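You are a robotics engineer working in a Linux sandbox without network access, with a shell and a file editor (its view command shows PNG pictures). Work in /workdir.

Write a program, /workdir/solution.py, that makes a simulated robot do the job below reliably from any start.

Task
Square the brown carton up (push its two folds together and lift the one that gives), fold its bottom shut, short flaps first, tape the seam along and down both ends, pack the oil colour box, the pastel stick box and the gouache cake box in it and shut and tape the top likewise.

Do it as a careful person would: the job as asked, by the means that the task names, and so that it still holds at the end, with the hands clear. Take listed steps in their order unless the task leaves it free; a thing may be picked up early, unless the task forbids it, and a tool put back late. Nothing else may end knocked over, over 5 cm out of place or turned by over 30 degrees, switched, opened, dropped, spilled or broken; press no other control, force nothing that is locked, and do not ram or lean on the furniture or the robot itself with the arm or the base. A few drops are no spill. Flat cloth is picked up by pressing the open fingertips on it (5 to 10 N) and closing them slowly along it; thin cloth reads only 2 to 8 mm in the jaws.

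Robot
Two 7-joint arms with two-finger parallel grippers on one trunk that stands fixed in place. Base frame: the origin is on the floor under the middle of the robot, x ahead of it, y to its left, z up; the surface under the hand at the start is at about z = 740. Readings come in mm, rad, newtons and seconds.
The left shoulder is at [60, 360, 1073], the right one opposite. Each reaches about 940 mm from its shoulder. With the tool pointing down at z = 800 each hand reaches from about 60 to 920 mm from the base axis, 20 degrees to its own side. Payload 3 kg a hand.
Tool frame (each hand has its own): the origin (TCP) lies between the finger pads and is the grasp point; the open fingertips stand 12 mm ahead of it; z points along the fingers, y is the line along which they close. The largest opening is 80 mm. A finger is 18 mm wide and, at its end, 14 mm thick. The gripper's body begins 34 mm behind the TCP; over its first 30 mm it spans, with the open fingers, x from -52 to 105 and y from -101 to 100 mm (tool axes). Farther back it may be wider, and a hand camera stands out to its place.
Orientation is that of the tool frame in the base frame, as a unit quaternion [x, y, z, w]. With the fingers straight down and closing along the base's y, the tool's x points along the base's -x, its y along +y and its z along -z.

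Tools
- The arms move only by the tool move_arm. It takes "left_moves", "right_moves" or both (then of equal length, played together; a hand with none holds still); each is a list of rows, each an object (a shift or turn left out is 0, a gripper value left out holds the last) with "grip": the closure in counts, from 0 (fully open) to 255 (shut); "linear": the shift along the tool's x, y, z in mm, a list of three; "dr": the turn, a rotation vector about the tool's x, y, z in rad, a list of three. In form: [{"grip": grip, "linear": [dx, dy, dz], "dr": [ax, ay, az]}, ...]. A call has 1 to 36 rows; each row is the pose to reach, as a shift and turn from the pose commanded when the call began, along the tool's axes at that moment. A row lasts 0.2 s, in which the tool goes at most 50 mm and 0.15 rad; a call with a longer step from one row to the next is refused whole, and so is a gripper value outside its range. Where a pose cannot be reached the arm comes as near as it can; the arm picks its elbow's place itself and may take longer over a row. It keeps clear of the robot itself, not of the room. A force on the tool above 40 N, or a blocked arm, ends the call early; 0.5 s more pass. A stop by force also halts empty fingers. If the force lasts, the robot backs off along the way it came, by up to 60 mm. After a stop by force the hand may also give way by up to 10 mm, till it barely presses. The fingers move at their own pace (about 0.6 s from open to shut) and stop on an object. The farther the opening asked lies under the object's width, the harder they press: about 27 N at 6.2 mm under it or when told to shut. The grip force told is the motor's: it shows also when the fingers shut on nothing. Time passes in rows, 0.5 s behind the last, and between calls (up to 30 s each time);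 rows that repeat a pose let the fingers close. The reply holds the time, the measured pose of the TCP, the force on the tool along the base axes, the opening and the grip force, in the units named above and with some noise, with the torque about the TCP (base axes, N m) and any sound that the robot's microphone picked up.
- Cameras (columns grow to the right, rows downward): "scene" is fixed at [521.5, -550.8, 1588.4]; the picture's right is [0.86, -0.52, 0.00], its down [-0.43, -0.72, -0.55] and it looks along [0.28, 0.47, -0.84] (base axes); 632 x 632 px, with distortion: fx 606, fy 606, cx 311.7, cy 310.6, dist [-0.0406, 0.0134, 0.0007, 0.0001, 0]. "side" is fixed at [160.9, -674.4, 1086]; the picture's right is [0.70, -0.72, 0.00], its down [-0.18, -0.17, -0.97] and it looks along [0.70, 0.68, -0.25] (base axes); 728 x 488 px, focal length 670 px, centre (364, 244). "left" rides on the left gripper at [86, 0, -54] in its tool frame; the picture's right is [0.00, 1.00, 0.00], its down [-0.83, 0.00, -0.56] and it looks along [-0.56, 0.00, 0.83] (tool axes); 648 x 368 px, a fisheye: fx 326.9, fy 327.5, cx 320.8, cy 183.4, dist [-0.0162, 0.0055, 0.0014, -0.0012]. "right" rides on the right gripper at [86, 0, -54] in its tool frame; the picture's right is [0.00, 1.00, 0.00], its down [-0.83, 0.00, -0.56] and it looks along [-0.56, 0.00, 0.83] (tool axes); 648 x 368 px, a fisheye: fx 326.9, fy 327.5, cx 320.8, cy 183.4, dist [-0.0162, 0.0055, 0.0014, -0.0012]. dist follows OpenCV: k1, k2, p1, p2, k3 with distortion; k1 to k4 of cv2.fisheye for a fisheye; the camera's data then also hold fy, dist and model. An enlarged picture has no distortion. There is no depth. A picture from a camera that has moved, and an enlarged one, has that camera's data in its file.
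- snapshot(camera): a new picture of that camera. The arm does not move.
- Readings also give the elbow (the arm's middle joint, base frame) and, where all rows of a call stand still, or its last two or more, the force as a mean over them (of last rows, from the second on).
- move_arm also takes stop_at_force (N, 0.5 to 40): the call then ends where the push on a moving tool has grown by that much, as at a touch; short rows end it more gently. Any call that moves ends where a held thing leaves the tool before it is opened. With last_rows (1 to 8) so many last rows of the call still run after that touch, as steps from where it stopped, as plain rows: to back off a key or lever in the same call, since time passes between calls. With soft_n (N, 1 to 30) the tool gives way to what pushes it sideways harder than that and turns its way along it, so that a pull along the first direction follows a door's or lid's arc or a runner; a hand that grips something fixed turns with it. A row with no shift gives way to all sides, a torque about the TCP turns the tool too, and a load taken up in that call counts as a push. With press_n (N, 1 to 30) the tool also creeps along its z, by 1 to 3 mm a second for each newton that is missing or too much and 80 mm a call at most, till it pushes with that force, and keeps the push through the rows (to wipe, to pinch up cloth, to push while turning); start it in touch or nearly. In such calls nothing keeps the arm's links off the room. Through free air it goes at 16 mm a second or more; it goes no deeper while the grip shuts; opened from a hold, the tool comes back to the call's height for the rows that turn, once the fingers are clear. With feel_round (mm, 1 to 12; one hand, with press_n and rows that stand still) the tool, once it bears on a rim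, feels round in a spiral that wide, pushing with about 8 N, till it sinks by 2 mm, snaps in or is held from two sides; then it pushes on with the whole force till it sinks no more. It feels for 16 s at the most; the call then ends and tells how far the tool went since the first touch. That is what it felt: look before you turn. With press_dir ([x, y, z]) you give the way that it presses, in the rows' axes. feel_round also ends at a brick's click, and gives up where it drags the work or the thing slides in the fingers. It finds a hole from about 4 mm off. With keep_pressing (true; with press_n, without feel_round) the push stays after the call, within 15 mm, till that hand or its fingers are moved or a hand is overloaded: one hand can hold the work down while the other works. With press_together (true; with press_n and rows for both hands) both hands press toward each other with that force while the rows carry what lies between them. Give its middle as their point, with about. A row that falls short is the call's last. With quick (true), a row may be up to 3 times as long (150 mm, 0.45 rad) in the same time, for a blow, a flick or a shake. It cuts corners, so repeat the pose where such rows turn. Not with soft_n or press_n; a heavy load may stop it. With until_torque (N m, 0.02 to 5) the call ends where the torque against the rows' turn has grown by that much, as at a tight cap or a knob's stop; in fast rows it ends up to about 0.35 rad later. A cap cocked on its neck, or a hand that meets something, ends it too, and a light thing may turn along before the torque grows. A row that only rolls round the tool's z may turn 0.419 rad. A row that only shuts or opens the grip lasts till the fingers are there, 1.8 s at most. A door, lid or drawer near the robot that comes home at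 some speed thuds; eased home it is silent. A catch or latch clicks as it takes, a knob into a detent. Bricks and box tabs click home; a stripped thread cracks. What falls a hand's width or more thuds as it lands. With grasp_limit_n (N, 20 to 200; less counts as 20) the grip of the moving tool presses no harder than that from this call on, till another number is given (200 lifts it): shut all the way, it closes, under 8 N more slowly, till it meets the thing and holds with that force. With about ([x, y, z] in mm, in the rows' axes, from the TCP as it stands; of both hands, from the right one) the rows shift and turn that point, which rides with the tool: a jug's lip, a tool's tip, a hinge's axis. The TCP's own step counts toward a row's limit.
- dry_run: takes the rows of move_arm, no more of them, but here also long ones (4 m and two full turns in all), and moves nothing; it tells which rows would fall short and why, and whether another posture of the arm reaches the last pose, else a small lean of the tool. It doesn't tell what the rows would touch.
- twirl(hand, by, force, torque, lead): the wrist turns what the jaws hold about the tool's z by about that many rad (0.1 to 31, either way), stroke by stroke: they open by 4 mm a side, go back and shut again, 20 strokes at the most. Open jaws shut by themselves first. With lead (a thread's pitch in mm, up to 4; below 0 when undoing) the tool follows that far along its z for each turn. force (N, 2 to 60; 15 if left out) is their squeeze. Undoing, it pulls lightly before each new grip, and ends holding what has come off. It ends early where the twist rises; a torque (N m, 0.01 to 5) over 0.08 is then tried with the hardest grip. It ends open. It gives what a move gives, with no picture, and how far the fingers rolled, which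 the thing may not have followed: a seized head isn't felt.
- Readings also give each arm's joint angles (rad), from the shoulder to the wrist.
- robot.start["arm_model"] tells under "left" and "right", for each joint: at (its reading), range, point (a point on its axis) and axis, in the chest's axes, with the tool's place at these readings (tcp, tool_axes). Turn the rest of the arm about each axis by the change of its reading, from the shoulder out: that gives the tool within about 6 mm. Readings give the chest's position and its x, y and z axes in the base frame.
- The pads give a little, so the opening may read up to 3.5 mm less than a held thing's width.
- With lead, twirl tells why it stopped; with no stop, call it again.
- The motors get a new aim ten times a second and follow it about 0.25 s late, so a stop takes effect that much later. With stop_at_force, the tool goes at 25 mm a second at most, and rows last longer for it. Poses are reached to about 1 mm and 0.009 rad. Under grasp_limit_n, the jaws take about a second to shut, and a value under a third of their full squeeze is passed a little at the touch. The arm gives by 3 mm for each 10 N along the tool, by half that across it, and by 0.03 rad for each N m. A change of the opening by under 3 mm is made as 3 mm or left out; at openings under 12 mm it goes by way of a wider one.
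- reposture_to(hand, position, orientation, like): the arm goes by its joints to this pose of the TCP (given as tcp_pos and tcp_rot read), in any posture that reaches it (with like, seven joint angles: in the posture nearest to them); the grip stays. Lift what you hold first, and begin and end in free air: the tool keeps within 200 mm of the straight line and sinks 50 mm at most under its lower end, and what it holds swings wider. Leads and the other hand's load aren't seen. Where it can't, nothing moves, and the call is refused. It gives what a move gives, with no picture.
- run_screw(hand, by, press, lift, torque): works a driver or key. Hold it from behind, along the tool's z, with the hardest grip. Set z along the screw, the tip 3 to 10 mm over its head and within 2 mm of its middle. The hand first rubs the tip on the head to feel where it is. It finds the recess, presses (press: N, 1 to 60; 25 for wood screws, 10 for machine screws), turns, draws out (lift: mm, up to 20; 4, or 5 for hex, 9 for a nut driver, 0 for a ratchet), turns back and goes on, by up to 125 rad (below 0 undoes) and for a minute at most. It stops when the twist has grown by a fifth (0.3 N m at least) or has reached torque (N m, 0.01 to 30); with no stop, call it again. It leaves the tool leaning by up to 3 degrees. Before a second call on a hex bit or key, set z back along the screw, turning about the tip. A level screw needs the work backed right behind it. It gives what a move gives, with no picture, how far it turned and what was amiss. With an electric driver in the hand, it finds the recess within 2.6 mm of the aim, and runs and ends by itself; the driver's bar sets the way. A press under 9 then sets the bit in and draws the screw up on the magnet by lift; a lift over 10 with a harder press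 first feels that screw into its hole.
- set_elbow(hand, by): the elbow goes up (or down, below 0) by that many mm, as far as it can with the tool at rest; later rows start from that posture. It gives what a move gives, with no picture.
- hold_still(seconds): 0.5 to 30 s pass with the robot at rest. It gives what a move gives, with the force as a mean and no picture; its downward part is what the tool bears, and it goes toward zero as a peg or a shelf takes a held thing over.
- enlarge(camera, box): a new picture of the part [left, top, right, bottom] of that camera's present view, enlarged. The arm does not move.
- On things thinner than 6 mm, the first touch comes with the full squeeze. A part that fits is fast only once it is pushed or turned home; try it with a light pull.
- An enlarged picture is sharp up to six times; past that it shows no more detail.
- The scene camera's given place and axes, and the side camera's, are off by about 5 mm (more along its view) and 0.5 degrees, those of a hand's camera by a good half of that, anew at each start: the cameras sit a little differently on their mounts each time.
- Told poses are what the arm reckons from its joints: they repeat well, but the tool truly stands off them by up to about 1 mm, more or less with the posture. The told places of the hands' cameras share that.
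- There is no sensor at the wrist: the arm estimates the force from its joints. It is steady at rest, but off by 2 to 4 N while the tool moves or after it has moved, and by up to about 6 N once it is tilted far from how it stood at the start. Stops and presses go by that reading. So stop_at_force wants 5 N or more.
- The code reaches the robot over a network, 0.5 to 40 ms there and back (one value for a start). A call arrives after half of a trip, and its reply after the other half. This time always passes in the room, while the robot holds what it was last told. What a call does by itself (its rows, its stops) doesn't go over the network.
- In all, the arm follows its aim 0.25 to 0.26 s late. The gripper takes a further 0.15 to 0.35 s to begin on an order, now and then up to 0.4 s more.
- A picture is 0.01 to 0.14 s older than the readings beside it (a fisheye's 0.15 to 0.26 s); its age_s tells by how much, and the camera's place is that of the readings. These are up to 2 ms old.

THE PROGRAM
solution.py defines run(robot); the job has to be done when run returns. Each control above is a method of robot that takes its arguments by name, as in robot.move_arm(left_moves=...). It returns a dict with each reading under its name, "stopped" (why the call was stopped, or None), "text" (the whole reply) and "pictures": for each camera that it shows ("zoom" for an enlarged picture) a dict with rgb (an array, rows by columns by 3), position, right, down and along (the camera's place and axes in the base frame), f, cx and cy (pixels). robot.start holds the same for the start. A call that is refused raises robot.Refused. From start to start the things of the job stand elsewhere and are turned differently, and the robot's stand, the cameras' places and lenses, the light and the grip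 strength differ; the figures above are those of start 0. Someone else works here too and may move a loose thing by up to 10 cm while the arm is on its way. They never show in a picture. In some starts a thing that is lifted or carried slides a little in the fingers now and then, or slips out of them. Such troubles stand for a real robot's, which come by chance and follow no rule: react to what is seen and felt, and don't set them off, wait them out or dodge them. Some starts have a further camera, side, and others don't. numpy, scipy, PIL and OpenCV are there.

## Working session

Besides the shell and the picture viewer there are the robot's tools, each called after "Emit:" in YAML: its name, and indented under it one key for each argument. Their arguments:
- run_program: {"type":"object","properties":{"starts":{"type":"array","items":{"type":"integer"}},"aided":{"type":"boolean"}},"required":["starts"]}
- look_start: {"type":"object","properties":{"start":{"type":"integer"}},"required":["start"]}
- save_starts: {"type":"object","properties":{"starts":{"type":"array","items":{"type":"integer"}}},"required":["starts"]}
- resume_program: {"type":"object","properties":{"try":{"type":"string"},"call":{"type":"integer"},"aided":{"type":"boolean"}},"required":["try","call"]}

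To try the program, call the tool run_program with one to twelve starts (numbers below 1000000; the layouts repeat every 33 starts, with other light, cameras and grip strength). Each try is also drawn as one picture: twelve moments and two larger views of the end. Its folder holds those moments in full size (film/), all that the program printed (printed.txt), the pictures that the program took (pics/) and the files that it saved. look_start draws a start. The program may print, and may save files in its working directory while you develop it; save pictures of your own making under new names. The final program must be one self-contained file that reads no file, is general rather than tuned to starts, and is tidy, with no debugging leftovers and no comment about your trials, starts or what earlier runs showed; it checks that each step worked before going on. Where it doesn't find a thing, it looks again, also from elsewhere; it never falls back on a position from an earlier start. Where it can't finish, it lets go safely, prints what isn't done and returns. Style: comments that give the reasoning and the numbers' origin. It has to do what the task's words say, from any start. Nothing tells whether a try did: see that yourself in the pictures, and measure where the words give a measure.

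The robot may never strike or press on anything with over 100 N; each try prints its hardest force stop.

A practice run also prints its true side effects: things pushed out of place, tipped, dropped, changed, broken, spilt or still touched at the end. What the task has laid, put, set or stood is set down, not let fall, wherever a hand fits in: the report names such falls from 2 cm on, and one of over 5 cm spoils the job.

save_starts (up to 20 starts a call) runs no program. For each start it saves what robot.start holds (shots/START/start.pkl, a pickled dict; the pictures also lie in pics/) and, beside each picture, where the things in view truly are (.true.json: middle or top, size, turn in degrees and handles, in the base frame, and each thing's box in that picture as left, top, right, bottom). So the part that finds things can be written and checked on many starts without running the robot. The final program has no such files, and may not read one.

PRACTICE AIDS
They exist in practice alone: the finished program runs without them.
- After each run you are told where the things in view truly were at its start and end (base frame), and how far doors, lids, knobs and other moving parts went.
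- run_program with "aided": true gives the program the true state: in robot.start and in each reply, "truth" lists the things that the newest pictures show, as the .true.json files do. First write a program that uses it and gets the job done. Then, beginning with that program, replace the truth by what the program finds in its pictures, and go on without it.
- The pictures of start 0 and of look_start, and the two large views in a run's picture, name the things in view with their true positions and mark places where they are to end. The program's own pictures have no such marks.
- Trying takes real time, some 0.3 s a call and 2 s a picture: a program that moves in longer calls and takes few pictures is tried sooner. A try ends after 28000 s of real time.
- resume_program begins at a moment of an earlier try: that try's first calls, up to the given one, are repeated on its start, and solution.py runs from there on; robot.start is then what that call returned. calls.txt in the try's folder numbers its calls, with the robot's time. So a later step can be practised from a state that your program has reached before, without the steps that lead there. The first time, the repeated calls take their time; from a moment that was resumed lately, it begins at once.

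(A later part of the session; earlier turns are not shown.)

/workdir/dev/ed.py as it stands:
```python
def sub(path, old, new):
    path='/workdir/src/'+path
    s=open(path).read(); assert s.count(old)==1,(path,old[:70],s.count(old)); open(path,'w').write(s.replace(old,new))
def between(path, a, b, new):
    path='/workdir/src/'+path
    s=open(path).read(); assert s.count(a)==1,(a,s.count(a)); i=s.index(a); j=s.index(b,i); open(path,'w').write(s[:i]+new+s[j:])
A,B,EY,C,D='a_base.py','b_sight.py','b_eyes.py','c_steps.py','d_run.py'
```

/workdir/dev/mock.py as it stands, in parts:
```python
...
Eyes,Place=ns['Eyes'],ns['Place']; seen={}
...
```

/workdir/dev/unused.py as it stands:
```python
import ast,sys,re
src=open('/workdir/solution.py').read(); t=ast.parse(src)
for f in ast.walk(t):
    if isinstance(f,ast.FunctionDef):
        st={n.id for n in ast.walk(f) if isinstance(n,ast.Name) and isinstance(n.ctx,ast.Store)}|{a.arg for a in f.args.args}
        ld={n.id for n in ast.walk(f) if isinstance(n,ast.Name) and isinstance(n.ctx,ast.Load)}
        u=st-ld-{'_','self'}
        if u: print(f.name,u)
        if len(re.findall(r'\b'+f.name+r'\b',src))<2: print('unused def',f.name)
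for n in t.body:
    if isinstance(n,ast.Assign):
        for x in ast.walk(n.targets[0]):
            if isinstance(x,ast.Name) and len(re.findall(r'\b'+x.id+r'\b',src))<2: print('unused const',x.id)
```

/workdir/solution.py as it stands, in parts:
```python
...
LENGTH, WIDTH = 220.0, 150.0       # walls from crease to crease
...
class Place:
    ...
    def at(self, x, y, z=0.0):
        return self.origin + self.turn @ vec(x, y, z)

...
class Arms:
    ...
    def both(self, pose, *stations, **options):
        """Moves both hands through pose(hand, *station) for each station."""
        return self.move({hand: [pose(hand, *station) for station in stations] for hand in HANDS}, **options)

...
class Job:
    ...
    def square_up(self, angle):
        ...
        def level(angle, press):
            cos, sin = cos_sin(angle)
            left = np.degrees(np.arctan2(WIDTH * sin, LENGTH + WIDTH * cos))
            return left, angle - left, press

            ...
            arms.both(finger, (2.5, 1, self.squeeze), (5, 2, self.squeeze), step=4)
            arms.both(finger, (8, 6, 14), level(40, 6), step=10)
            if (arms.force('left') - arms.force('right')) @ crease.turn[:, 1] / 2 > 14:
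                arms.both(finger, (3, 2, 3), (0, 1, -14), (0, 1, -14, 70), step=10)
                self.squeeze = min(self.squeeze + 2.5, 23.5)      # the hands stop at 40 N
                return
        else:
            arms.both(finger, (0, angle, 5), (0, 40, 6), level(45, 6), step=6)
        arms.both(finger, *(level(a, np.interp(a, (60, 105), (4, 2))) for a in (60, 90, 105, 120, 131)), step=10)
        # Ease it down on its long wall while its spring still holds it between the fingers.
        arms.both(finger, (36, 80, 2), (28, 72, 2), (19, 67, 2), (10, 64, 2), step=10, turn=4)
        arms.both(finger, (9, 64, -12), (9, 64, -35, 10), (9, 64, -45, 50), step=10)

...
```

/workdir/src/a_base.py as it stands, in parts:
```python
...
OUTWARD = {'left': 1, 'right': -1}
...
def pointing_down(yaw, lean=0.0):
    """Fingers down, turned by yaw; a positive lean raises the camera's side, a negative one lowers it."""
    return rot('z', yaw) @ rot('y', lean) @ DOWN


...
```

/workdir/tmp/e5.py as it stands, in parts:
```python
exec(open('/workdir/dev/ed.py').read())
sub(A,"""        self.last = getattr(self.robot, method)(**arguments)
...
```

```bash
cd /workdir && cat dev/sq.py && cat dev/x3.py && cat dev/m && cat dev/final
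```

```text
import sys
probe='''
STEP=10;LEAN=40;PAUSE=0;ANGLE=1;LOW=9.5
'''+sys.argv[1]+'''
def run(robot):
    arms = Arms(robot)
    def show(tag):
        T = {x['name']: x for x in arms.last['truth']}
        print(tag, np.round(arms.force('left')[1:]), np.round(arms.force('right')[1:]), [(n[13:18], t.get('centre')[1:], t.get('now')) for n, t in T.items() if n.endswith(('right wall','back wall'))])
    crease = Place(vec(0,0,0),0)
    def finger(hand, left, right, press, above=0.0):
        folds = {'left': LENGTH * vec(0, *cos_sin(left)), 'right': WIDTH * vec(0, *cos_sin(180 - right))}
        inward = unit(folds['right'] - folds['left']) * OUTWARD[hand]
        lean = max(0, (right if hand == 'left' else left) - (LEAN if hand == 'left' else 40))
        rotation = pointing_down(-90 * OUTWARD[hand], -lean)
        on_side = rotation @ vec(FINGER + 3, 0, -LOW if hand == 'left' else -6)
        return crease.pose(folds[hand] + on_side + press * inward + above * UP, rotation)
    def level(angle, press):
        cos, sin = cos_sin(angle)
        left = np.degrees(np.arctan2(WIDTH * sin, LENGTH + WIDTH * cos))
        return left, angle - left, press
    l, r = (arms.pose(h)[0] for h in HANDS)
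    crease.yaw = bearing(l - r) - 90
    crease.origin = (l + r - finger('left',0,ANGLE,-14)[0] - finger('right',0,ANGLE,-14)[0]) / 2 * vec(1,1,0) + 743.5 * UP
    print(crease, l - finger('left',0,ANGLE,-14)[0], r - finger('right',0,ANGLE,-14)[0])
    if ANGLE < 2:
        arms.both(finger, (0, 1, 19), step=5)
        arms.both(finger, (2.5, 1, 19), (5, 2, 19), step=4)
        arms.both(finger, (8, 6, 14), level(40, 6), step=10)
    else:
        arms.both(finger, (0, ANGLE, 5), (0, 40, 6), level(45, 6), step=6)
    show('half')
    st = [level(a, np.interp(a, (60, 105), (4, 2))) for a in ((60, 75, 90, 98, 105, 113, 120, 131) if PAUSE else (60, 90, 105, 120, 131))]
    for part in ([[s] for s in st] if PAUSE else [st]):
        arms.both(finger, *part, step=STEP); show('open')
    arms.both(finger, (36, 80, 2), (28, 72, 2), (19, 67, 2), (10, 64, 2), step=10, turn=4); show('eased')
    arms.both(finger, (9, 64, -12), (9, 64, -35, 10), (9, 64, -45, 50), step=10); show('end')
'''
open('/workdir/solution.py','w').write(open('/workdir/src/a_base.py').read()+probe)

_both = Arms.both
def both(self, pose, *stations, **o):
    f = sys._getframe(1)
    if f.f_code.co_name != 'square_up' or len(stations) < 5: return _both(self, pose, *stations, **o)
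    level = f.f_locals['level']
    for a in (60, 75, 90, 98, 105, 113, 120, 131):
        _both(self, pose, level(a, np.interp(a, (60, 105), (4, 2))), **o)
        T = things(self.last)
        note(f"at {a}: " + ' '.join(f"{n[13:]}{T[n].get('centre')}" for n in T if n.endswith('wall')))
Arms.both = both
_sq = Job.square_up
def sq(self, angle):
    self.n = getattr(self, 'n', 0) + 1
    _sq(self, angle)
    if self.n > 1: raise Stop
Job.square_up = sq
def su(self, angle): raise Stop
Job.stand_up = su
#!/bin/bash
# m [stop stage] [experiment file] : aided build
cd /workdir/src; cat a_base.py b_sight.py b_eyes.py c_steps.py d_run.py z_dev.py y_run.py ${2:+../$2} | sed "s/^STOP = None/STOP = '${1:-}'/" > ../solution.py; python3 -m py_compile ../solution.py
#!/bin/bash
cd /workdir/src; cat a_base.py b_sight.py b_eyes.py c_steps.py d_run.py > ../solution.py
```

```bash
cd /workdir && python3 dev/sq.py 'PAUSE=1' && grep -n "def both" -A 32 src/a_base.py && grep -n "def press_flat" -A 42 src/c_steps.py
```

```text
224:    def both(self, pose, *stations, **options):
225-        """Moves both hands through pose(hand, *station) for each station."""
226-        return self.move({hand: [pose(hand, *station) for station in stations] for hand in HANDS}, **options)
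227-
228-    def shift(self, hand, by, **options):
229-        return self.go(hand, (self.aim[hand][0] + by, None), **options)
230-
231-    def trim(self, *hands):
232-        """In free air, takes the readings for the aim, so that the arm's small lag is not carried into fine work."""
233-        self.aim.update({hand: self.pose(hand) for hand in hands})
234-
235-    def grip(self, hand, opening, limit=200):
236-        """A limit on the force stays, and slows the fingers, until it is lifted by 200."""
237-        self._call('move_arm', **{hand + '_moves': [{'grip': counts(opening)}]}, grasp_limit_n=limit)
238-
239-    def rest(self, seconds=0.5):
240-        self._call('hold_still', seconds=seconds)
241-
242-    def yaw(self, hand):
243-        """The yaw of a hand that points down, counted on past 180 as its last joint has it."""
244-        position, rotation = self.aim[hand]
245-        by_joint = OUTWARD[hand] * np.degrees(self.last[hand + '_joint angles'][6]) + bearing(position - SHOULDER[hand])
246-        return wrap(bearing(rotation[:, 1]) - 90, by_joint)
247-
248-    def swing(self, hand, position, yaw, lean=0.0):
249-        """The way to a downward pose that turns the hand the way round that its last joint allows."""
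250-        p0, r0 = self.aim[hand]
251-        yaw0, lean0 = self.yaw(hand), np.degrees(np.arcsin(r0[2, 0]))
252-        yaw = wrap(yaw, bearing(position - SHOULDER[hand]) - 45 * OUTWARD[hand])     # the joint runs from -209 to 119
253-        return [(p0 + (position - p0) * k, pointing_down(yaw0 + (yaw - yaw0) * k, lean0 + (lean - lean0) * k))
254-                for k in (1 / 3, 2 / 3, 1)]
255-
256-    def travel(self, hand, position, yaw, lean=0.0, **options):
270:    def press_flat(self, angle, goal):
271-        """A half open sleeve is too limp to be lifted by its folds: presses it flat again and slides it to the goal."""
272-        def on_top(wall, angle, above):
273-            cos, sin = cos_sin(angle)
274-            return wall.pose(vec(0, 40 - WIDTH * cos, WIDTH * sin + 2 * CARD + TIP + above), DOWN)
275-
276-        arms, sleeve = self.arms, self.sleeve
277-        arms.travel('right', on_top(sleeve, angle, 50)[0], sleeve.yaw, opening=80)
278-        arms.trim('right')
279-        arms.go('right', *(on_top(sleeve, a, -2) for a in np.linspace(angle, 6, 8)), step=10)
280-        arms.go('right', on_top(sleeve, 2, -5), step=2)
281-        arms.go('right', on_top(goal, 2, -5), on_top(goal, 15, 0), on_top(goal, 30, 0), on_top(goal, 30, 60),
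282-                step=15, turn=5)
283-        self.sleeve = goal
284-
285-    def square_up(self, angle):
286-        """Pushes the folds together, lifts the one that gives, and opens the sleeve from this angle to past square.
287-
288-        A crease springs back to about half of its largest bend, so the sleeve is opened far past 90. For that it
289-        rests on its lower middle crease as a diamond; its two lower walls rise by `left` and `right` degrees.
290-        """
291-        arms = self.arms
292-        crease = Place(self.sleeve.at(0, -LENGTH / 2, 3.5), self.sleeve.yaw)
293-
294-        def finger(hand, left, right, press, above=0.0):
295-            folds = {'left': LENGTH * vec(0, *cos_sin(left)), 'right': WIDTH * vec(0, *cos_sin(180 - right))}
296-            inward = unit(folds['right'] - folds['left']) * OUTWARD[hand]
297-            # Past 40 degrees the hand leans out, or its body would meet the upper wall that rises beside it.
298-            lean = max(0, (right if hand == 'left' else left) - 40)
299-            rotation = pointing_down(-90 * OUTWARD[hand], -lean)
300-            on_side = rotation @ vec(FINGER + 3, 0, -9.5 if hand == 'left' else -6)    # the fold bulges by 3
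301-            return crease.pose(folds[hand] + on_side + press * inward + above * UP, rotation)
302-
303-        def level(angle, press):
304-            cos, sin = cos_sin(angle)
305-            left = np.degrees(np.arctan2(WIDTH * sin, LENGTH + WIDTH * cos))
306-            return left, angle - left, press
307-
308-        # Both fingers of a hand stand within the 88 mm that the short walls are high.
309-        arms.travel_together({hand: (finger(hand, 0, angle, -14, 70)[0], crease.yaw - 90 * OUTWARD[hand], 0)
310-                              for hand in HANDS}, opening=37)
311-        arms.trim(*HANDS)
312-        arms.both(finger, (0, angle, -14, 40))
```

Emit:
resume_program:
  try: "090_start519"
  call: 116
  aided: true

```text
start 519: the program ran to its end; ended at 180 s after 13 calls; force stops 0; side effects: none; picture: runs/094_start519/film.png
truly, at the start (base frame, mm): brown carton middle [725.0, -235.0, 742.0], turned -90.0 degrees; oil colour box middle [628.0, 60.0, 755.0], turned -39.0 degrees; brown carton inside top [683.0, -235.0, 818.0], turned -90.0 degrees; pastel stick box middle [605.0, -68.0, 753.0], turned -94.0 degrees; gouache cake box middle [826.0, 48.0, 751.0], turned 85.0 degrees; brown carton back bottom flap middle [639.0, -385.0, 751.0], turned to 0.0 degrees (shut 90.0, open 0.0); brown carton front bottom flap middle [639.0, -235.0, 742.0], turned to 0.0 degrees (shut 90.0, open 0.0); brown carton right bottom flap middle [642.0, -420.0, 744.0], turned to -0.0 degrees (shut 90.0, open 0.0); brown carton left bottom flap middle [643.0, -200.0, 748.0], turned to 0.0 degrees (shut 90.0, open 0.0); brown carton back wall middle [725.0, -385.0, 751.0], turned to 178.0 degrees (shut 90.0, open 0.0); brown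 carton right wall middle [725.0, -420.0, 744.0], turned to 2.0 degrees (shut 90.0, open 0.0); brown carton left wall middle [725.0, -200.0, 748.0], turned to 2.0 degrees (shut 90.0, open 0.0)
truly, at the end (base frame, mm): brown carton middle [672.0, 55.0, 742.0], turned -91.0 degrees; oil colour box middle [636.0, 256.0, 755.0], turned 0.0 degrees; brown carton inside top [629.0, 56.0, 818.0], turned -91.0 degrees; pastel stick box middle [777.0, 254.0, 753.0], turned -180.0 degrees; gouache cake box middle [757.0, 354.0, 751.0], turned 0.0 degrees; brown carton left wall middle [673.0, 143.0, 815.0], turned to 71.2 degrees (shut 90.0, open 0.0); brown carton left bottom flap middle [591.0, 145.0, 815.0], turned to 0.0 degrees (shut 90.0, open 0.0); brown carton left top flap middle [756.0, 141.0, 815.0], turned to 0.0 degrees (shut 90.0, open 0.0); brown carton right wall middle [668.0, -81.0, 814.0], turned to 71.2 degrees (shut 90.0, open 0.0); brown carton right bottom flap middle [586.0, -79.0, 814.0], turned to -0.0 degrees (shut 90.0, open 0.0); brown carton right top flap middle [751.0, -82.0, 814.0], turned to -0.0 degrees (shut 90.0, open 0.0); brown carton back wall middle [670.0, 7.0, 888.0], turned to 108.8 degrees (shut 90.0, open 0.0); brown carton front bottom flap middle [585.0, 57.0, 742.0], turned to 0.0 degrees (shut 90.0, open 0.0); brown carton back bottom flap middle [584.0, 9.0, 887.0], turned to 0.1 degrees (shut 90.0, open 0.0); brown carton front top flap middle [758.0, 53.0, 742.0], turned to 0.0 degrees (shut 90.0, open 0.0); brown carton back top flap middle [757.0, 5.0, 887.0], turned to 0.1 degrees (shut 90.0, open 0.0)
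truly, parts that move: brown carton back bottom flap turns from 90 (shut) to 0 (open) degrees: 0 at the start, 0 to 0.1 on the way, 0.1 at the end; brown carton front bottom flap turns from 90 (shut) to 0 (open) degrees: 0 at the start, 0 to 0 on the way, 0 at the end; brown carton right bottom flap turns from 90 (shut) to 0 (open) degrees: -0 at the start, -0 to -0 on the way, -0 at the end; brown carton left bottom flap turns from 90 (shut) to 0 (open) degrees: 0 at the start, 0 to 0 on the way, 0 at the end; brown carton back wall turns from 90 (shut) to 0 (open) degrees: 178 at the start, 46.6 to 178 on the way, 108.8 at the end; brown carton right wall turns from 90 (shut) to 0 (open) degrees: 2 at the start, 2 to 133.4 on the way, 71.2 at the end; brown carton left wall turns from 90 (shut) to 0 (open) degrees: 2 at the start, 2 to 133.4 on the way, 71.2 at the end; brown carton left top flap turns from 90 (shut) to 0 (open) degrees: 0 at the start, 0 to 0 on the way, 0 at the end
Place(origin=array([662.84277099, -50.20211583, 743.5       ]), yaw=np.float64(-1.3211378044211557)) [-0.0145786  -0.63213998 -0.50094216] [0.0145786  0.63213998 0.1830812 ]
half [10.  0.] [-8. -0.] [('right', [-120.0, 774.0], 41.0), ('back ', [-81.0, 839.0], 139.0)]
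open [ 5. -1.] [-2.  3.] [('right', [-112.0, 787.0], 61.3), ('back ', [-71.0, 881.0], 118.7)]
open [ 4. -0.] [-3. -1.] [('right', [-104.0, 797.0], 76.4), ('back ', [-59.0, 908.0], 103.6)]
open [3. 0.] [-2.  1.] [('right', [-95.0, 805.0], 91.4), ('back ', [-43.0, 932.0], 88.6)]
open [ 2. -1.] [-1.  0.] [('right', [-88.0, 810.0], 100.0), ('back ', [-32.0, 944.0], 80.0)]
open [ 2. -0.] [-1. -0.] [('right', [-83.0, 812.0], 106.5), ('back ', [-23.0, 952.0], 73.5)]
open [ 2. -0.] [-2.  0.] [('right', [-76.0, 815.0], 114.8), ('back ', [-11.0, 960.0], 65.2)]
open [2. 0.] [-1. -1.] [('right', [-68.0, 817.0], 121.9), ('back ', [3.0, 965.0], 58.1)]
open [1. 0.] [-1. -1.] [('right', [-56.0, 818.0], 133.4), ('back ', [28.0, 968.0], 46.6)]
eased [1. 1.] [2. 1.] [('right', [-80.0, 814.0], 71.4), ('back ', [8.0, 888.0], 108.6)]
end [ 0. -0.] [ 1. -0.] [('right', [-81.0, 814.0], 71.2), ('back ', [7.0, 888.0], 108.8)]
```

```bash
cd /workdir && sed -n 145,175p runs/090_start519/calls.txt | cut -c1-150; python3 dev/sq.py 'PAUSE=1;ANGLE=17'
```

```text
145 219.6 s hold_still
146 219.6 s snapshot
147 219.7 s snapshot
148 221.0 s move_arm
149 222.7 s move_arm
150 224.2 s move_arm
151 226.5 s move_arm
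152 229.6 s move_arm
153 231.0 s move_arm
154 232.9 s move_arm
155 233.8 s move_arm
156 239.8 s move_arm
157 243.9 s move_arm
158 247.2 s move_arm
159 249.7 s move_arm
160 252.0 s move_arm
161 254.3 s move_arm
162 255.2 s move_arm
163 257.5 s move_arm
164 260.7 s move_arm
165 261.7 s hold_still
166 261.7 s snapshot
167 261.7 s snapshot
168 263.8 s move_arm
169 265.6 s move_arm
170 266.3 s move_arm
171 268.6 s move_arm
172 271.8 s move_arm
173 276.3 s move_arm
174 278.2 s move_arm
175 281.1 s move_arm
```

Emit:
resume_program:
  try: "090_start519"
  call: 155
  aided: true

```text
start 519: the program ran to its end; ended at 256 s after 11 calls; force stops 0; side effects: none; picture: runs/095_start519/film.png
truly, at the start (base frame, mm): brown carton middle [725.0, -235.0, 742.0], turned -90.0 degrees; oil colour box middle [628.0, 60.0, 755.0], turned -39.0 degrees; brown carton inside top [683.0, -235.0, 818.0], turned -90.0 degrees; pastel stick box middle [605.0, -68.0, 753.0], turned -94.0 degrees; gouache cake box middle [826.0, 48.0, 751.0], turned 85.0 degrees; brown carton back bottom flap middle [639.0, -385.0, 751.0], turned to 0.0 degrees (shut 90.0, open 0.0); brown carton front bottom flap middle [639.0, -235.0, 742.0], turned to 0.0 degrees (shut 90.0, open 0.0); brown carton right bottom flap middle [642.0, -420.0, 744.0], turned to -0.0 degrees (shut 90.0, open 0.0); brown carton left bottom flap middle [643.0, -200.0, 748.0], turned to 0.0 degrees (shut 90.0, open 0.0); brown carton back wall middle [725.0, -385.0, 751.0], turned to 178.0 degrees (shut 90.0, open 0.0); brown carton right wall middle [725.0, -420.0, 744.0], turned to 2.0 degrees (shut 90.0, open 0.0); brown carton left wall middle [725.0, -200.0, 748.0], turned to 2.0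 degrees (shut 90.0, open 0.0)
truly, at the end (base frame, mm): brown carton middle [669.0, 78.0, 742.0], turned -91.0 degrees; oil colour box middle [636.0, 256.0, 755.0], turned 0.0 degrees; brown carton inside top [626.0, 79.0, 818.0], turned -91.0 degrees; pastel stick box middle [777.0, 254.0, 753.0], turned -180.0 degrees; gouache cake box middle [757.0, 354.0, 751.0], turned 0.0 degrees; brown carton left wall middle [670.0, 132.0, 794.0], turned to 40.1 degrees (shut 90.0, open 0.0); brown carton left bottom flap middle [587.0, 134.0, 793.0], turned to 0.2 degrees (shut 90.0, open 0.0); brown carton left top flap middle [752.0, 130.0, 793.0], turned to 0.1 degrees (shut 90.0, open 0.0); brown carton back wall middle [666.0, -36.0, 842.0], turned to 139.9 degrees (shut 90.0, open 0.0); brown carton right wall middle [665.0, -91.0, 791.0], turned to 40.1 degrees (shut 90.0, open 0.0); brown carton back bottom flap middle [580.0, -35.0, 842.0], turned to 0.0 degrees (shut 90.0, open 0.0); brown carton front bottom flap middle [582.0, 80.0, 742.0], turned to 0.0 degrees (shut 90.0, open 0.0); brown carton back top flap middle [753.0, -38.0, 842.0], turned to 0.0 degrees (shut 90.0, open 0.0); brown carton front top flap middle [755.0, 76.0, 742.0], turned to 0.0 degrees (shut 90.0, open 0.0); brown carton right bottom flap middle [583.0, -89.0, 790.0], turned to 0.0 degrees (shut 90.0, open 0.0); brown carton right top flap middle [748.0, -92.0, 790.0], turned to 0.0 degrees (shut 90.0, open 0.0)
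truly, parts that move: brown carton back bottom flap turns from 90 (shut) to 0 (open) degrees: 0 at the start, 0 to 0 on the way, 0 at the end; brown carton front bottom flap turns from 90 (shut) to 0 (open) degrees: 0 at the start, 0 to 0 on the way, 0 at the end; brown carton right bottom flap turns from 90 (shut) to 0 (open) degrees: -0 at the start, -0 to -0 on the way, 0 at the end; brown carton left bottom flap turns from 90 (shut) to 0 (open) degrees: 0 at the start, 0 to 0.2 on the way, 0.2 at the end; brown carton back wall turns from 90 (shut) to 0 (open) degrees: 178 at the start, 128.2 to 178 on the way, 139.9 at the end; brown carton right wall turns from 90 (shut) to 0 (open) degrees: 2 at the start, 2 to 51.8 on the way, 40.1 at the end; brown carton left wall turns from 90 (shut) to 0 (open) degrees: 2 at the start, 2 to 51.8 on the way, 40.1 at the end; brown carton left top flap turns from 90 (shut) to 0 (open) degrees: 0 at the start, 0 to 0.1 on the way, 0.1 at the end
Place(origin=array([665.2541421 , -44.47169407, 743.5       ]), yaw=np.float64(-0.966809040541591)) [-0.00324815 -0.1924758   1.07716629] [ 0.00324815  0.1924758  -1.732922  ]
half [ 3. -1.] [1. 1.] [('right', [-112.0, 783.0], 51.8), ('back ', [-69.0, 863.0], 128.2)]
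open [ 1. -1.] [ 0. -1.] [('right', [-108.0, 793.0], 42.9), ('back ', [-51.0, 848.0], 137.1)]
open [ 1. -0.] [0. 1.] [('right', [-96.0, 797.0], 46.5), ('back ', [-36.0, 854.0], 133.5)]
open [ 1. -2.] [1. 1.] [('right', [-89.0, 793.0], 42.0), ('back ', [-33.0, 846.0], 138.0)]
open [ 0. -1.] [ 0. -1.] [('right', [-91.0, 791.0], 40.1), ('back ', [-36.0, 842.0], 139.9)]
open [ 0. -1.] [-0. -0.] [('back ', [-36.0, 842.0], 139.9), ('right', [-91.0, 791.0], 40.1)]
open [1. 1.] [2. 2.] [('back ', [-36.0, 842.0], 139.9), ('right', [-91.0, 791.0], 40.1)]
open [0. 1.] [ 2. -2.] [('back ', [-36.0, 842.0], 139.9), ('right', [-91.0, 791.0], 40.1)]
open [1. 1.] [1. 1.] [('back ', [-36.0, 842.0], 139.9), ('right', [-91.0, 791.0], 40.1)]
eased [-0.  1.] [ 1. -1.] [('back ', [-36.0, 842.0], 139.9), ('right', [-91.0, 791.0], 40.1)]
end [ 1. -2.] [1. 1.] [('back ', [-36.0, 842.0], 139.9), ('right', [-91.0, 791.0], 40.1)]
```

```bash
cd /workdir && python3 - <<'E'
s=open('dev/sq.py').read()
s=s.replace("STEP=10;LEAN=40;PAUSE=0;ANGLE=1;LOW=9.5","STEP=10;LEAN=40;PAUSE=0;ANGLE=1;LOW=9.5;RAMP=0")
s=s.replace("        rotation = pointing_down(-90 * OUTWARD[hand], -lean)\n","        if hand == 'left': lean = max(lean, min(left, RAMP))\n        rotation = pointing_down(-90 * OUTWARD[hand], -lean)\n")
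open('dev/sq.py','w').write(s)
E
python3 dev/sq.py 'PAUSE=1;ANGLE=17;RAMP=15'
```

```text
(no output)
```

Emit:
resume_program:
  try: "090_start519"
  call: 155
  aided: true

```text
start 519: the program ran to its end; ended at 253 s after 11 calls; force stops 0; side effects: none; picture: runs/096_start519/film.png
truly, at the start (base frame, mm): brown carton middle [725.0, -235.0, 742.0], turned -90.0 degrees; oil colour box middle [628.0, 60.0, 755.0], turned -39.0 degrees; brown carton inside top [683.0, -235.0, 818.0], turned -90.0 degrees; pastel stick box middle [605.0, -68.0, 753.0], turned -94.0 degrees; gouache cake box middle [826.0, 48.0, 751.0], turned 85.0 degrees; brown carton back bottom flap middle [639.0, -385.0, 751.0], turned to 0.0 degrees (shut 90.0, open 0.0); brown carton front bottom flap middle [639.0, -235.0, 742.0], turned to 0.0 degrees (shut 90.0, open 0.0); brown carton right bottom flap middle [642.0, -420.0, 744.0], turned to -0.0 degrees (shut 90.0, open 0.0); brown carton left bottom flap middle [643.0, -200.0, 748.0], turned to 0.0 degrees (shut 90.0, open 0.0); brown carton back wall middle [725.0, -385.0, 751.0], turned to 178.0 degrees (shut 90.0, open 0.0); brown carton right wall middle [725.0, -420.0, 744.0], turned to 2.0 degrees (shut 90.0, open 0.0); brown carton left wall middle [725.0, -200.0, 748.0], turned to 2.0 degrees (shut 90.0, open 0.0)
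truly, at the end (base frame, mm): brown carton middle [669.0, 62.0, 742.0], turned -91.0 degrees; oil colour box middle [636.0, 256.0, 755.0], turned 0.0 degrees; brown carton inside top [627.0, 62.0, 818.0], turned -91.0 degrees; pastel stick box middle [777.0, 254.0, 753.0], turned -180.0 degrees; gouache cake box middle [757.0, 354.0, 751.0], turned 0.0 degrees; brown carton left wall middle [670.0, 148.0, 815.0], turned to 69.9 degrees (shut 90.0, open 0.0); brown carton left bottom flap middle [588.0, 149.0, 815.0], turned to 0.1 degrees (shut 90.0, open 0.0); brown carton left top flap middle [753.0, 146.0, 815.0], turned to 0.0 degrees (shut 90.0, open 0.0); brown carton right wall middle [667.0, -76.0, 814.0], turned to 69.9 degrees (shut 90.0, open 0.0); brown carton right bottom flap middle [584.0, -74.0, 813.0], turned to 0.0 degrees (shut 90.0, open 0.0); brown carton right top flap middle [749.0, -77.0, 813.0], turned to 0.0 degrees (shut 90.0, open 0.0); brown carton back wall middle [668.0, 10.0, 886.0], turned to 110.1 degrees (shut 90.0, open 0.0); brown carton front bottom flap middle [583.0, 63.0, 742.0], turned to 0.1 degrees (shut 90.0, open 0.0); brown carton front top flap middle [755.0, 60.0, 742.0], turned to 0.1 degrees (shut 90.0, open 0.0); brown carton back bottom flap middle [582.0, 12.0, 886.0], turned to 0.1 degrees (shut 90.0, open 0.0); brown carton back top flap middle [755.0, 9.0, 886.0], turned to 0.1 degrees (shut 90.0, open 0.0)
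truly, parts that move: brown carton back bottom flap turns from 90 (shut) to 0 (open) degrees: 0 at the start, 0 to 0.1 on the way, 0.1 at the end; brown carton front bottom flap turns from 90 (shut) to 0 (open) degrees: 0 at the start, 0 to 0.1 on the way, 0.1 at the end; brown carton right bottom flap turns from 90 (shut) to 0 (open) degrees: -0 at the start, -0 to -0 on the way, 0 at the end; brown carton left bottom flap turns from 90 (shut) to 0 (open) degrees: 0 at the start, 0 to 0.1 on the way, 0.1 at the end; brown carton back wall turns from 90 (shut) to 0 (open) degrees: 178 at the start, 47.2 to 178 on the way, 110.1 at the end; brown carton right wall turns from 90 (shut) to 0 (open) degrees: 2 at the start, 2 to 132.8 on the way, 69.9 at the end; brown carton left wall turns from 90 (shut) to 0 (open) degrees: 2 at the start, 2 to 132.8 on the way, 69.9 at the end; brown carton left top flap turns from 90 (shut) to 0 (open) degrees: 0 at the start, 0 to 0 on the way, 0 at the end
Place(origin=array([665.2541421 , -44.47169407, 743.5       ]), yaw=np.float64(-0.966809040541591)) [-0.00324815 -0.1924758   1.07716629] [ 0.00324815  0.1924758  -1.732922  ]
half [ 2. -0.] [0. 1.] [('right', [-112.0, 784.0], 51.9), ('back ', [-69.0, 863.0], 128.1)]
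open [1. 0.] [-1.  0.] [('right', [-106.0, 791.0], 63.5), ('back ', [-61.0, 886.0], 116.5)]
open [ 1. -0.] [-0. -2.] [('right', [-98.0, 799.0], 77.6), ('back ', [-50.0, 911.0], 102.4)]
open [ 2. -1.] [ 0. -0.] [('right', [-89.0, 807.0], 92.0), ('back ', [-35.0, 934.0], 88.0)]
open [ 2. -2.] [-2.  1.] [('right', [-83.0, 811.0], 99.4), ('back ', [-26.0, 945.0], 80.6)]
open [ 2. -2.] [ 0. -2.] [('right', [-77.0, 814.0], 106.4), ('back ', [-16.0, 953.0], 73.6)]
open [ 2. -1.] [-0. -1.] [('right', [-71.0, 817.0], 114.6), ('back ', [-4.0, 961.0], 65.4)]
open [2. 0.] [0. 0.] [('right', [-64.0, 819.0], 121.7), ('back ', [9.0, 966.0], 58.3)]
open [ 2. -0.] [-1. -1.] [('right', [-50.0, 818.0], 132.8), ('back ', [33.0, 968.0], 47.2)]
eased [-0.  0.] [ 1. -1.] [('right', [-76.0, 814.0], 70.0), ('back ', [10.0, 886.0], 110.0)]
end [0. 0.] [ 1. -1.] [('right', [-76.0, 814.0], 69.9), ('back ', [10.0, 886.0], 110.1)]
```

```bash
cd /workdir && python3 - <<'E'
exec(open('/workdir/dev/ed.py').read())
sub(C,"""        crease = Place(self.sleeve.at(0, -LENGTH / 2, 3.5), self.sleeve.yaw)

""","""        crease = Place(self.sleeve.at(0, -LENGTH / 2, 3.5), self.sleeve.yaw)
        ramp = 0 if self.flat else 15       # a sleeve once bent is limp: its left fold needs a sloping finger under it

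""")
sub(C,"""            lean = max(0, (right if hand == 'left' else left) - 40)
""","""            lean = max(min(left, ramp), right - 40) if hand == 'left' else max(0, left - 40)
""")
sub(C,"""        arms.both(finger, *(level(a, np.interp(a, (60, 105), (4, 2))) for a in (60, 90, 105, 120, 131)), step=10)
""","""        # Only friction keeps the folds from sliding up the leaning fingers, so the hands settle after each short stage.
        for stage in (60, 75, 90, 98, 105, 113, 120, 131):
            arms.both(finger, level(stage, np.interp(stage, (60, 105), (4, 2))), step=10)
""")
E
dev/m && python3 dev/mock.py 063_start18 | tail -4; G=42 python3 dev/mock.py 063_start18 | tail -2; dev/final; awk 'length>120' solution.py; python3 dev/unused.py; python3 -m py_compile solution.py; diff tmp/final_090.py solution.py
```

```text
The carton is packed, shut and taped.

mock ended t 842 calls 464

mock ended t 851 calls 470
unused def __add__
1220a1221
>         ramp = 0 if self.flat else 15       # a sleeve once bent is limp: its left fold needs a sloping finger under it
1226c1227
<             lean = max(0, (right if hand == 'left' else left) - 40)
---
>             lean = max(min(left, ramp), right - 40) if hand == 'left' else max(0, left - 40)
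1254c1255,1257
<         arms.both(finger, *(level(a, np.interp(a, (60, 105), (4, 2))) for a in (60, 90, 105, 120, 131)), step=10)
---
>         # Only friction keeps the folds from sliding up the leaning fingers, so the hands settle after each short stage.
>         for stage in (60, 75, 90, 98, 105, 113, 120, 131):
>             arms.both(finger, level(stage, np.interp(stage, (60, 105), (4, 2))), step=10)
```

Emit:
run_program:
  starts: [524,525,526,527,528,529,530,531,532,533,534,535]

```text
start 524: the program ran to its end; ended at 900 s after 520 calls; force stops 1, the hardest at 40 N; side effects: none; picture: runs/097_start524/film.png
truly, at the start (base frame, mm): brown carton middle [588.0, -181.0, 742.0], turned -100.0 degrees; oil colour box middle [763.0, 184.0, 755.0], turned -101.0 degrees; brown carton inside top [547.0, -174.0, 818.0], turned -100.0 degrees; pastel stick box middle [596.0, 31.0, 753.0], turned -87.0 degrees; gouache cake box middle [740.0, -22.0, 751.0], turned -99.0 degrees; brown carton back bottom flap middle [478.0, -314.0, 751.0], turned to 0.0 degrees (shut 90.0, open 0.0); brown carton front bottom flap middle [503.0, -166.0, 742.0], turned to 0.0 degrees (shut 90.0, open 0.0); brown carton left bottom flap middle [513.0, -132.0, 748.0], turned to 0.0 degrees (shut 90.0, open 0.0); brown carton right bottom flap middle [475.0, -349.0, 744.0], turned to -0.0 degrees (shut 90.0, open 0.0); brown carton back wall middle [563.0, -329.0, 751.0], turned to 178.0 degrees (shut 90.0, open 0.0); brown carton left wall middle [594.0, -146.0, 748.0], turned to 2.0 degrees (shut 90.0, open 0.0); brown carton right wall middle [557.0, -363.0, 744.0], turned to 2.0 degrees (shut 90.0, open 0.0); brown carton back top flap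 middle [648.0, -343.0, 751.0], turned to 0.0 degrees (shut 90.0, open 0.0); brown carton left top flap middle [675.0, -160.0, 748.0], turned to 0.0 degrees (shut 90.0, open 0.0); brown carton front top flap middle [673.0, -196.0, 742.0], turned to 0.0 degrees (shut 90.0, open 0.0); brown carton right top flap middle [638.0, -377.0, 744.0], turned to -0.0 degrees (shut 90.0, open 0.0)
truly, at the end (base frame, mm): brown carton middle [635.0, 57.0, 790.0], turned -6.0 degrees; oil colour box middle [628.0, -19.0, 758.0], turned -95.0 degrees; brown carton inside top [627.0, -19.0, 748.0], turned -6.0 degrees; pastel stick box middle [628.0, -22.0, 786.0], turned 84.0 degrees; gouache cake box middle [628.0, -19.0, 810.0], turned 84.0 degrees; red tape gun middle [653.0, -563.0, 769.0], turned 3.0 degrees; brown carton back top flap middle [626.0, -58.0, 838.0], turned to 90.3 degrees (shut 90.0, open 0.0); brown carton back wall middle [622.0, -96.0, 790.0], turned to 91.1 degrees (shut 90.0, open 0.0)
truly, parts that move: brown carton back bottom flap turns from 90 (shut) to 0 (open) degrees: 0 at the start, -1.9 to 90.3 on the way, 90 at the end; brown carton front bottom flap turns from 90 (shut) to 0 (open) degrees: 0 at the start, -5.7 to 90.3 on the way, 90 at the end; brown carton left bottom flap turns from 90 (shut) to 0 (open) degrees: 0 at the start, 0 to 115.6 on the way, 89.7 at the end; brown carton right bottom flap turns from 90 (shut) to 0 (open) degrees: -0 at the start, -0 to 119.1 on the way, 89.7 at the end; brown carton back wall turns from 90 (shut) to 0 (open) degrees: 178 at the start, 47.4 to 178 on the way, 91.1 at the end; brown carton left wall turns from 90 (shut) to 0 (open) degrees: 2 at the start, 2 to 132.6 on the way, 88.9 at the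 end; brown carton right wall turns from 90 (shut) to 0 (open) degrees: 2 at the start, 2 to 132.6 on the way, 88.9 at the end; brown carton back top flap turns from 90 (shut) to 0 (open) degrees: 0 at the start, -52.6 to 90.3 on the way, 90.3 at the end
The pastel stick box slipped from the left hand.
While squaring the carton up: stopped in row 9 (right hand): the force on the tool passed its limit at 40 N (the readings are from after the stop); the commanded pose is now the measured one
The carton is packed, shut and taped.

start 525: the program ran to its end; ended at 631 s after 459 calls; force stops 0; side effects: none; picture: runs/097_start525/film.png
truly, at the start (base frame, mm): brown carton middle [750.0, -240.0, 742.0], turned -105.0 degrees; oil colour box middle [671.0, -39.0, 755.0], turned 165.0 degrees; brown carton inside top [709.0, -229.0, 818.0], turned -105.0 degrees; pastel stick box middle [742.0, 87.0, 753.0], turned 179.0 degrees; gouache cake box middle [861.0, -38.0, 751.0], turned -52.0 degrees; brown carton back bottom flap middle [627.0, -362.0, 751.0], turned to 0.0 degrees (shut 90.0, open 0.0); brown carton right bottom flap middle [622.0, -397.0, 744.0], turned to -0.0 degrees (shut 90.0, open 0.0); brown carton back wall middle [711.0, -385.0, 751.0], turned to 178.0 degrees (shut 90.0, open 0.0); brown carton front bottom flap middle [666.0, -218.0, 742.0], turned to 0.0 degrees (shut 90.0, open 0.0); brown carton right wall middle [702.0, -419.0, 744.0], turned to 2.0 degrees (shut 90.0, open 0.0); brown carton left bottom flap middle [679.0, -185.0, 748.0], turned to 0.0 degrees (shut 90.0, open 0.0); brown carton left wall middle [759.0, -206.0, 748.0], turned to 2.0 degrees (shut 90.0, open 0.0); brown carton back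 top flap middle [794.0, -407.0, 751.0], turned to 0.0 degrees (shut 90.0, open 0.0); brown carton right top flap middle [781.0, -440.0, 744.0], turned to -0.0 degrees (shut 90.0, open 0.0)
truly, at the end (base frame, mm): brown carton middle [750.0, -240.0, 742.0], turned -105.0 degrees; oil colour box middle [671.0, -39.0, 755.0], turned 165.0 degrees; brown carton inside top [709.0, -229.0, 818.0], turned -105.0 degrees; pastel stick box middle [742.0, 87.0, 753.0], turned 179.0 degrees; gouache cake box middle [861.0, -38.0, 751.0], turned -52.0 degrees; brown carton back bottom flap middle [627.0, -362.0, 751.0], turned to 0.0 degrees (shut 90.0, open 0.0); brown carton right bottom flap middle [622.0, -397.0, 744.0], turned to -0.0 degrees (shut 90.0, open 0.0); brown carton back wall middle [711.0, -385.0, 751.0], turned to 178.0 degrees (shut 90.0, open 0.0); brown carton right wall middle [702.0, -419.0, 744.0], turned to 2.0 degrees (shut 90.0, open 0.0); brown carton front bottom flap middle [666.0, -218.0, 742.0], turned to 0.0 degrees (shut 90.0, open 0.0); brown carton left bottom flap middle [679.0, -185.0, 748.0], turned to 0.0 degrees (shut 90.0, open 0.0)
truly, parts that move: brown carton back bottom flap turns from 90 (shut) to 0 (open) degrees: 0 at the start, 0 to 0 on the way, 0 at the end; brown carton right bottom flap turns from 90 (shut) to 0 (open) degrees: -0 at the start, -0 to -0 on the way, -0 at the end; brown carton back wall turns from 90 (shut) to 0 (open) degrees: 178 at the start, 178 to 178 on the way, 178 at the end; brown carton front bottom flap turns from 90 (shut) to 0 (open) degrees: 0 at the start, 0 to 0 on the way, 0 at the end; brown carton right wall turns from 90 (shut) to 0 (open) degrees: 2 at the start, 2 to 2 on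 the way, 2 at the end; brown carton left bottom flap turns from 90 (shut) to 0 (open) degrees: 0 at the start, 0 to 0 on the way, 0 at the end; brown carton left wall turns from 90 (shut) to 0 (open) degrees: 2 at the start, 2 to 2 on the way, 2 at the end; brown carton back top flap turns from 90 (shut) to 0 (open) degrees: 0 at the start, 0 to 0 on the way, 0 at the end
While finding the things: not all things were found on the bench
While finding the things: not all things were found on the bench
While finding the things: not all things were found on the bench
While finding the things: not all things were found on the bench
While finding the things: not all things were found on the bench
While finding the things: not all things were found on the bench
While finding the things: not all things were found on the bench
While finding the things: not all things were found on the bench
Not done: finding the things; making room; squaring the carton up; shutting and taping its bottom; turning it over; packing the boxes; shutting and taping its top; putting the tape gun back.

start 526: the program ran to its end; ended at 1185 s after 682 calls; force stops 0; side effects: none; picture: runs/097_start526/film.png
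truly, at the start (base frame, mm): brown carton middle [646.0, -251.0, 742.0], turned -33.0 degrees; oil colour box middle [582.0, 41.0, 755.0], turned 171.0 degrees; brown carton inside top [624.0, -286.0, 818.0], turned -33.0 degrees; pastel stick box middle [767.0, -45.0, 753.0], turned -73.0 degrees; gouache cake box middle [787.0, 95.0, 751.0], turned 31.0 degrees; brown carton left bottom flap middle [572.0, -301.0, 748.0], turned to 0.0 degrees (shut 90.0, open 0.0); brown carton front bottom flap middle [600.0, -323.0, 742.0], turned to 0.0 degrees (shut 90.0, open 0.0); brown carton back bottom flap middle [725.0, -405.0, 751.0], turned to 0.0 degrees (shut 90.0, open 0.0); brown carton left wall middle [617.0, -232.0, 748.0], turned to 2.0 degrees (shut 90.0, open 0.0); brown carton right bottom flap middle [757.0, -420.0, 744.0], turned to -0.0 degrees (shut 90.0, open 0.0); brown carton back wall middle [772.0, -332.0, 751.0], turned to 178.0 degrees (shut 90.0, open 0.0); red tape gun middle [704.0, -566.0, 769.0], turned 10.0 degrees; brown carton left top flap middle [662.0, -162.0, 748.0], turned to 0.0 degrees (shut 90.0, open 0.0); brown carton front top flap middle [693.0, -178.0, 742.0], turned to 0.0 degrees (shut 90.0, open 0.0); brown carton back top flap middle [819.0, -260.0, 751.0], turned to 0.0 degrees (shut 90.0, open 0.0); brown carton right top flap middle [846.0, -282.0, 744.0], turned to -0.0 degrees (shut 90.0, open 0.0)
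truly, at the end (base frame, mm): brown carton middle [636.0, 56.0, 790.0], turned -6.0 degrees; oil colour box middle [632.0, -20.0, 758.0], turned 83.0 degrees; brown carton inside top [628.0, -20.0, 748.0], turned -6.0 degrees; pastel stick box middle [632.0, -20.0, 786.0], turned 84.0 degrees; gouache cake box middle [631.0, -20.0, 810.0], turned -97.0 degrees; brown carton back top flap middle [625.0, -59.0, 838.0], turned to 90.3 degrees (shut 90.0, open 0.0); brown carton back wall middle [621.0, -97.0, 790.0], turned to 90.6 degrees (shut 90.0, open 0.0); red tape gun middle [704.0, -565.0, 769.0], turned 3.0 degrees
truly, parts that move: brown carton left bottom flap turns from 90 (shut) to 0 (open) degrees: 0 at the start, 0 to 116.3 on the way, 89.7 at the end; brown carton front bottom flap turns from 90 (shut) to 0 (open) degrees: 0 at the start, -1.9 to 90.3 on the way, 90 at the end; brown carton back bottom flap turns from 90 (shut) to 0 (open) degrees: 0 at the start, -1.9 to 90.3 on the way, 90 at the end; brown carton left wall turns from 90 (shut) to 0 (open) degrees: 2 at the start, 2 to 133.7 on the way, 89.4 at the end; brown carton right bottom flap turns from 90 (shut) to 0 (open) degrees: -0 at the start, -0 to 121 on the way, 89.7 at the end; brown carton back wall turns from 90 (shut) to 0 (open) degrees: 178 at the start, 46.3 to 178 on the way, 90.6 at the end; brown carton left top flap turns from 90 (shut) to 0 (open) degrees: 0 at the start, 0 to 114.6 on the way, 90 at the end; brown carton front top flap turns from 90 (shut) to 0 (open) degrees: 0 at the start, -52.1 to 90.3 on the way, 90.3 at the end
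The carton is packed, shut and taped.

start 527: the program ran to its end; ended at 1121 s after 655 calls; force stops 0; side effects: none; picture: runs/097_start527/film.png
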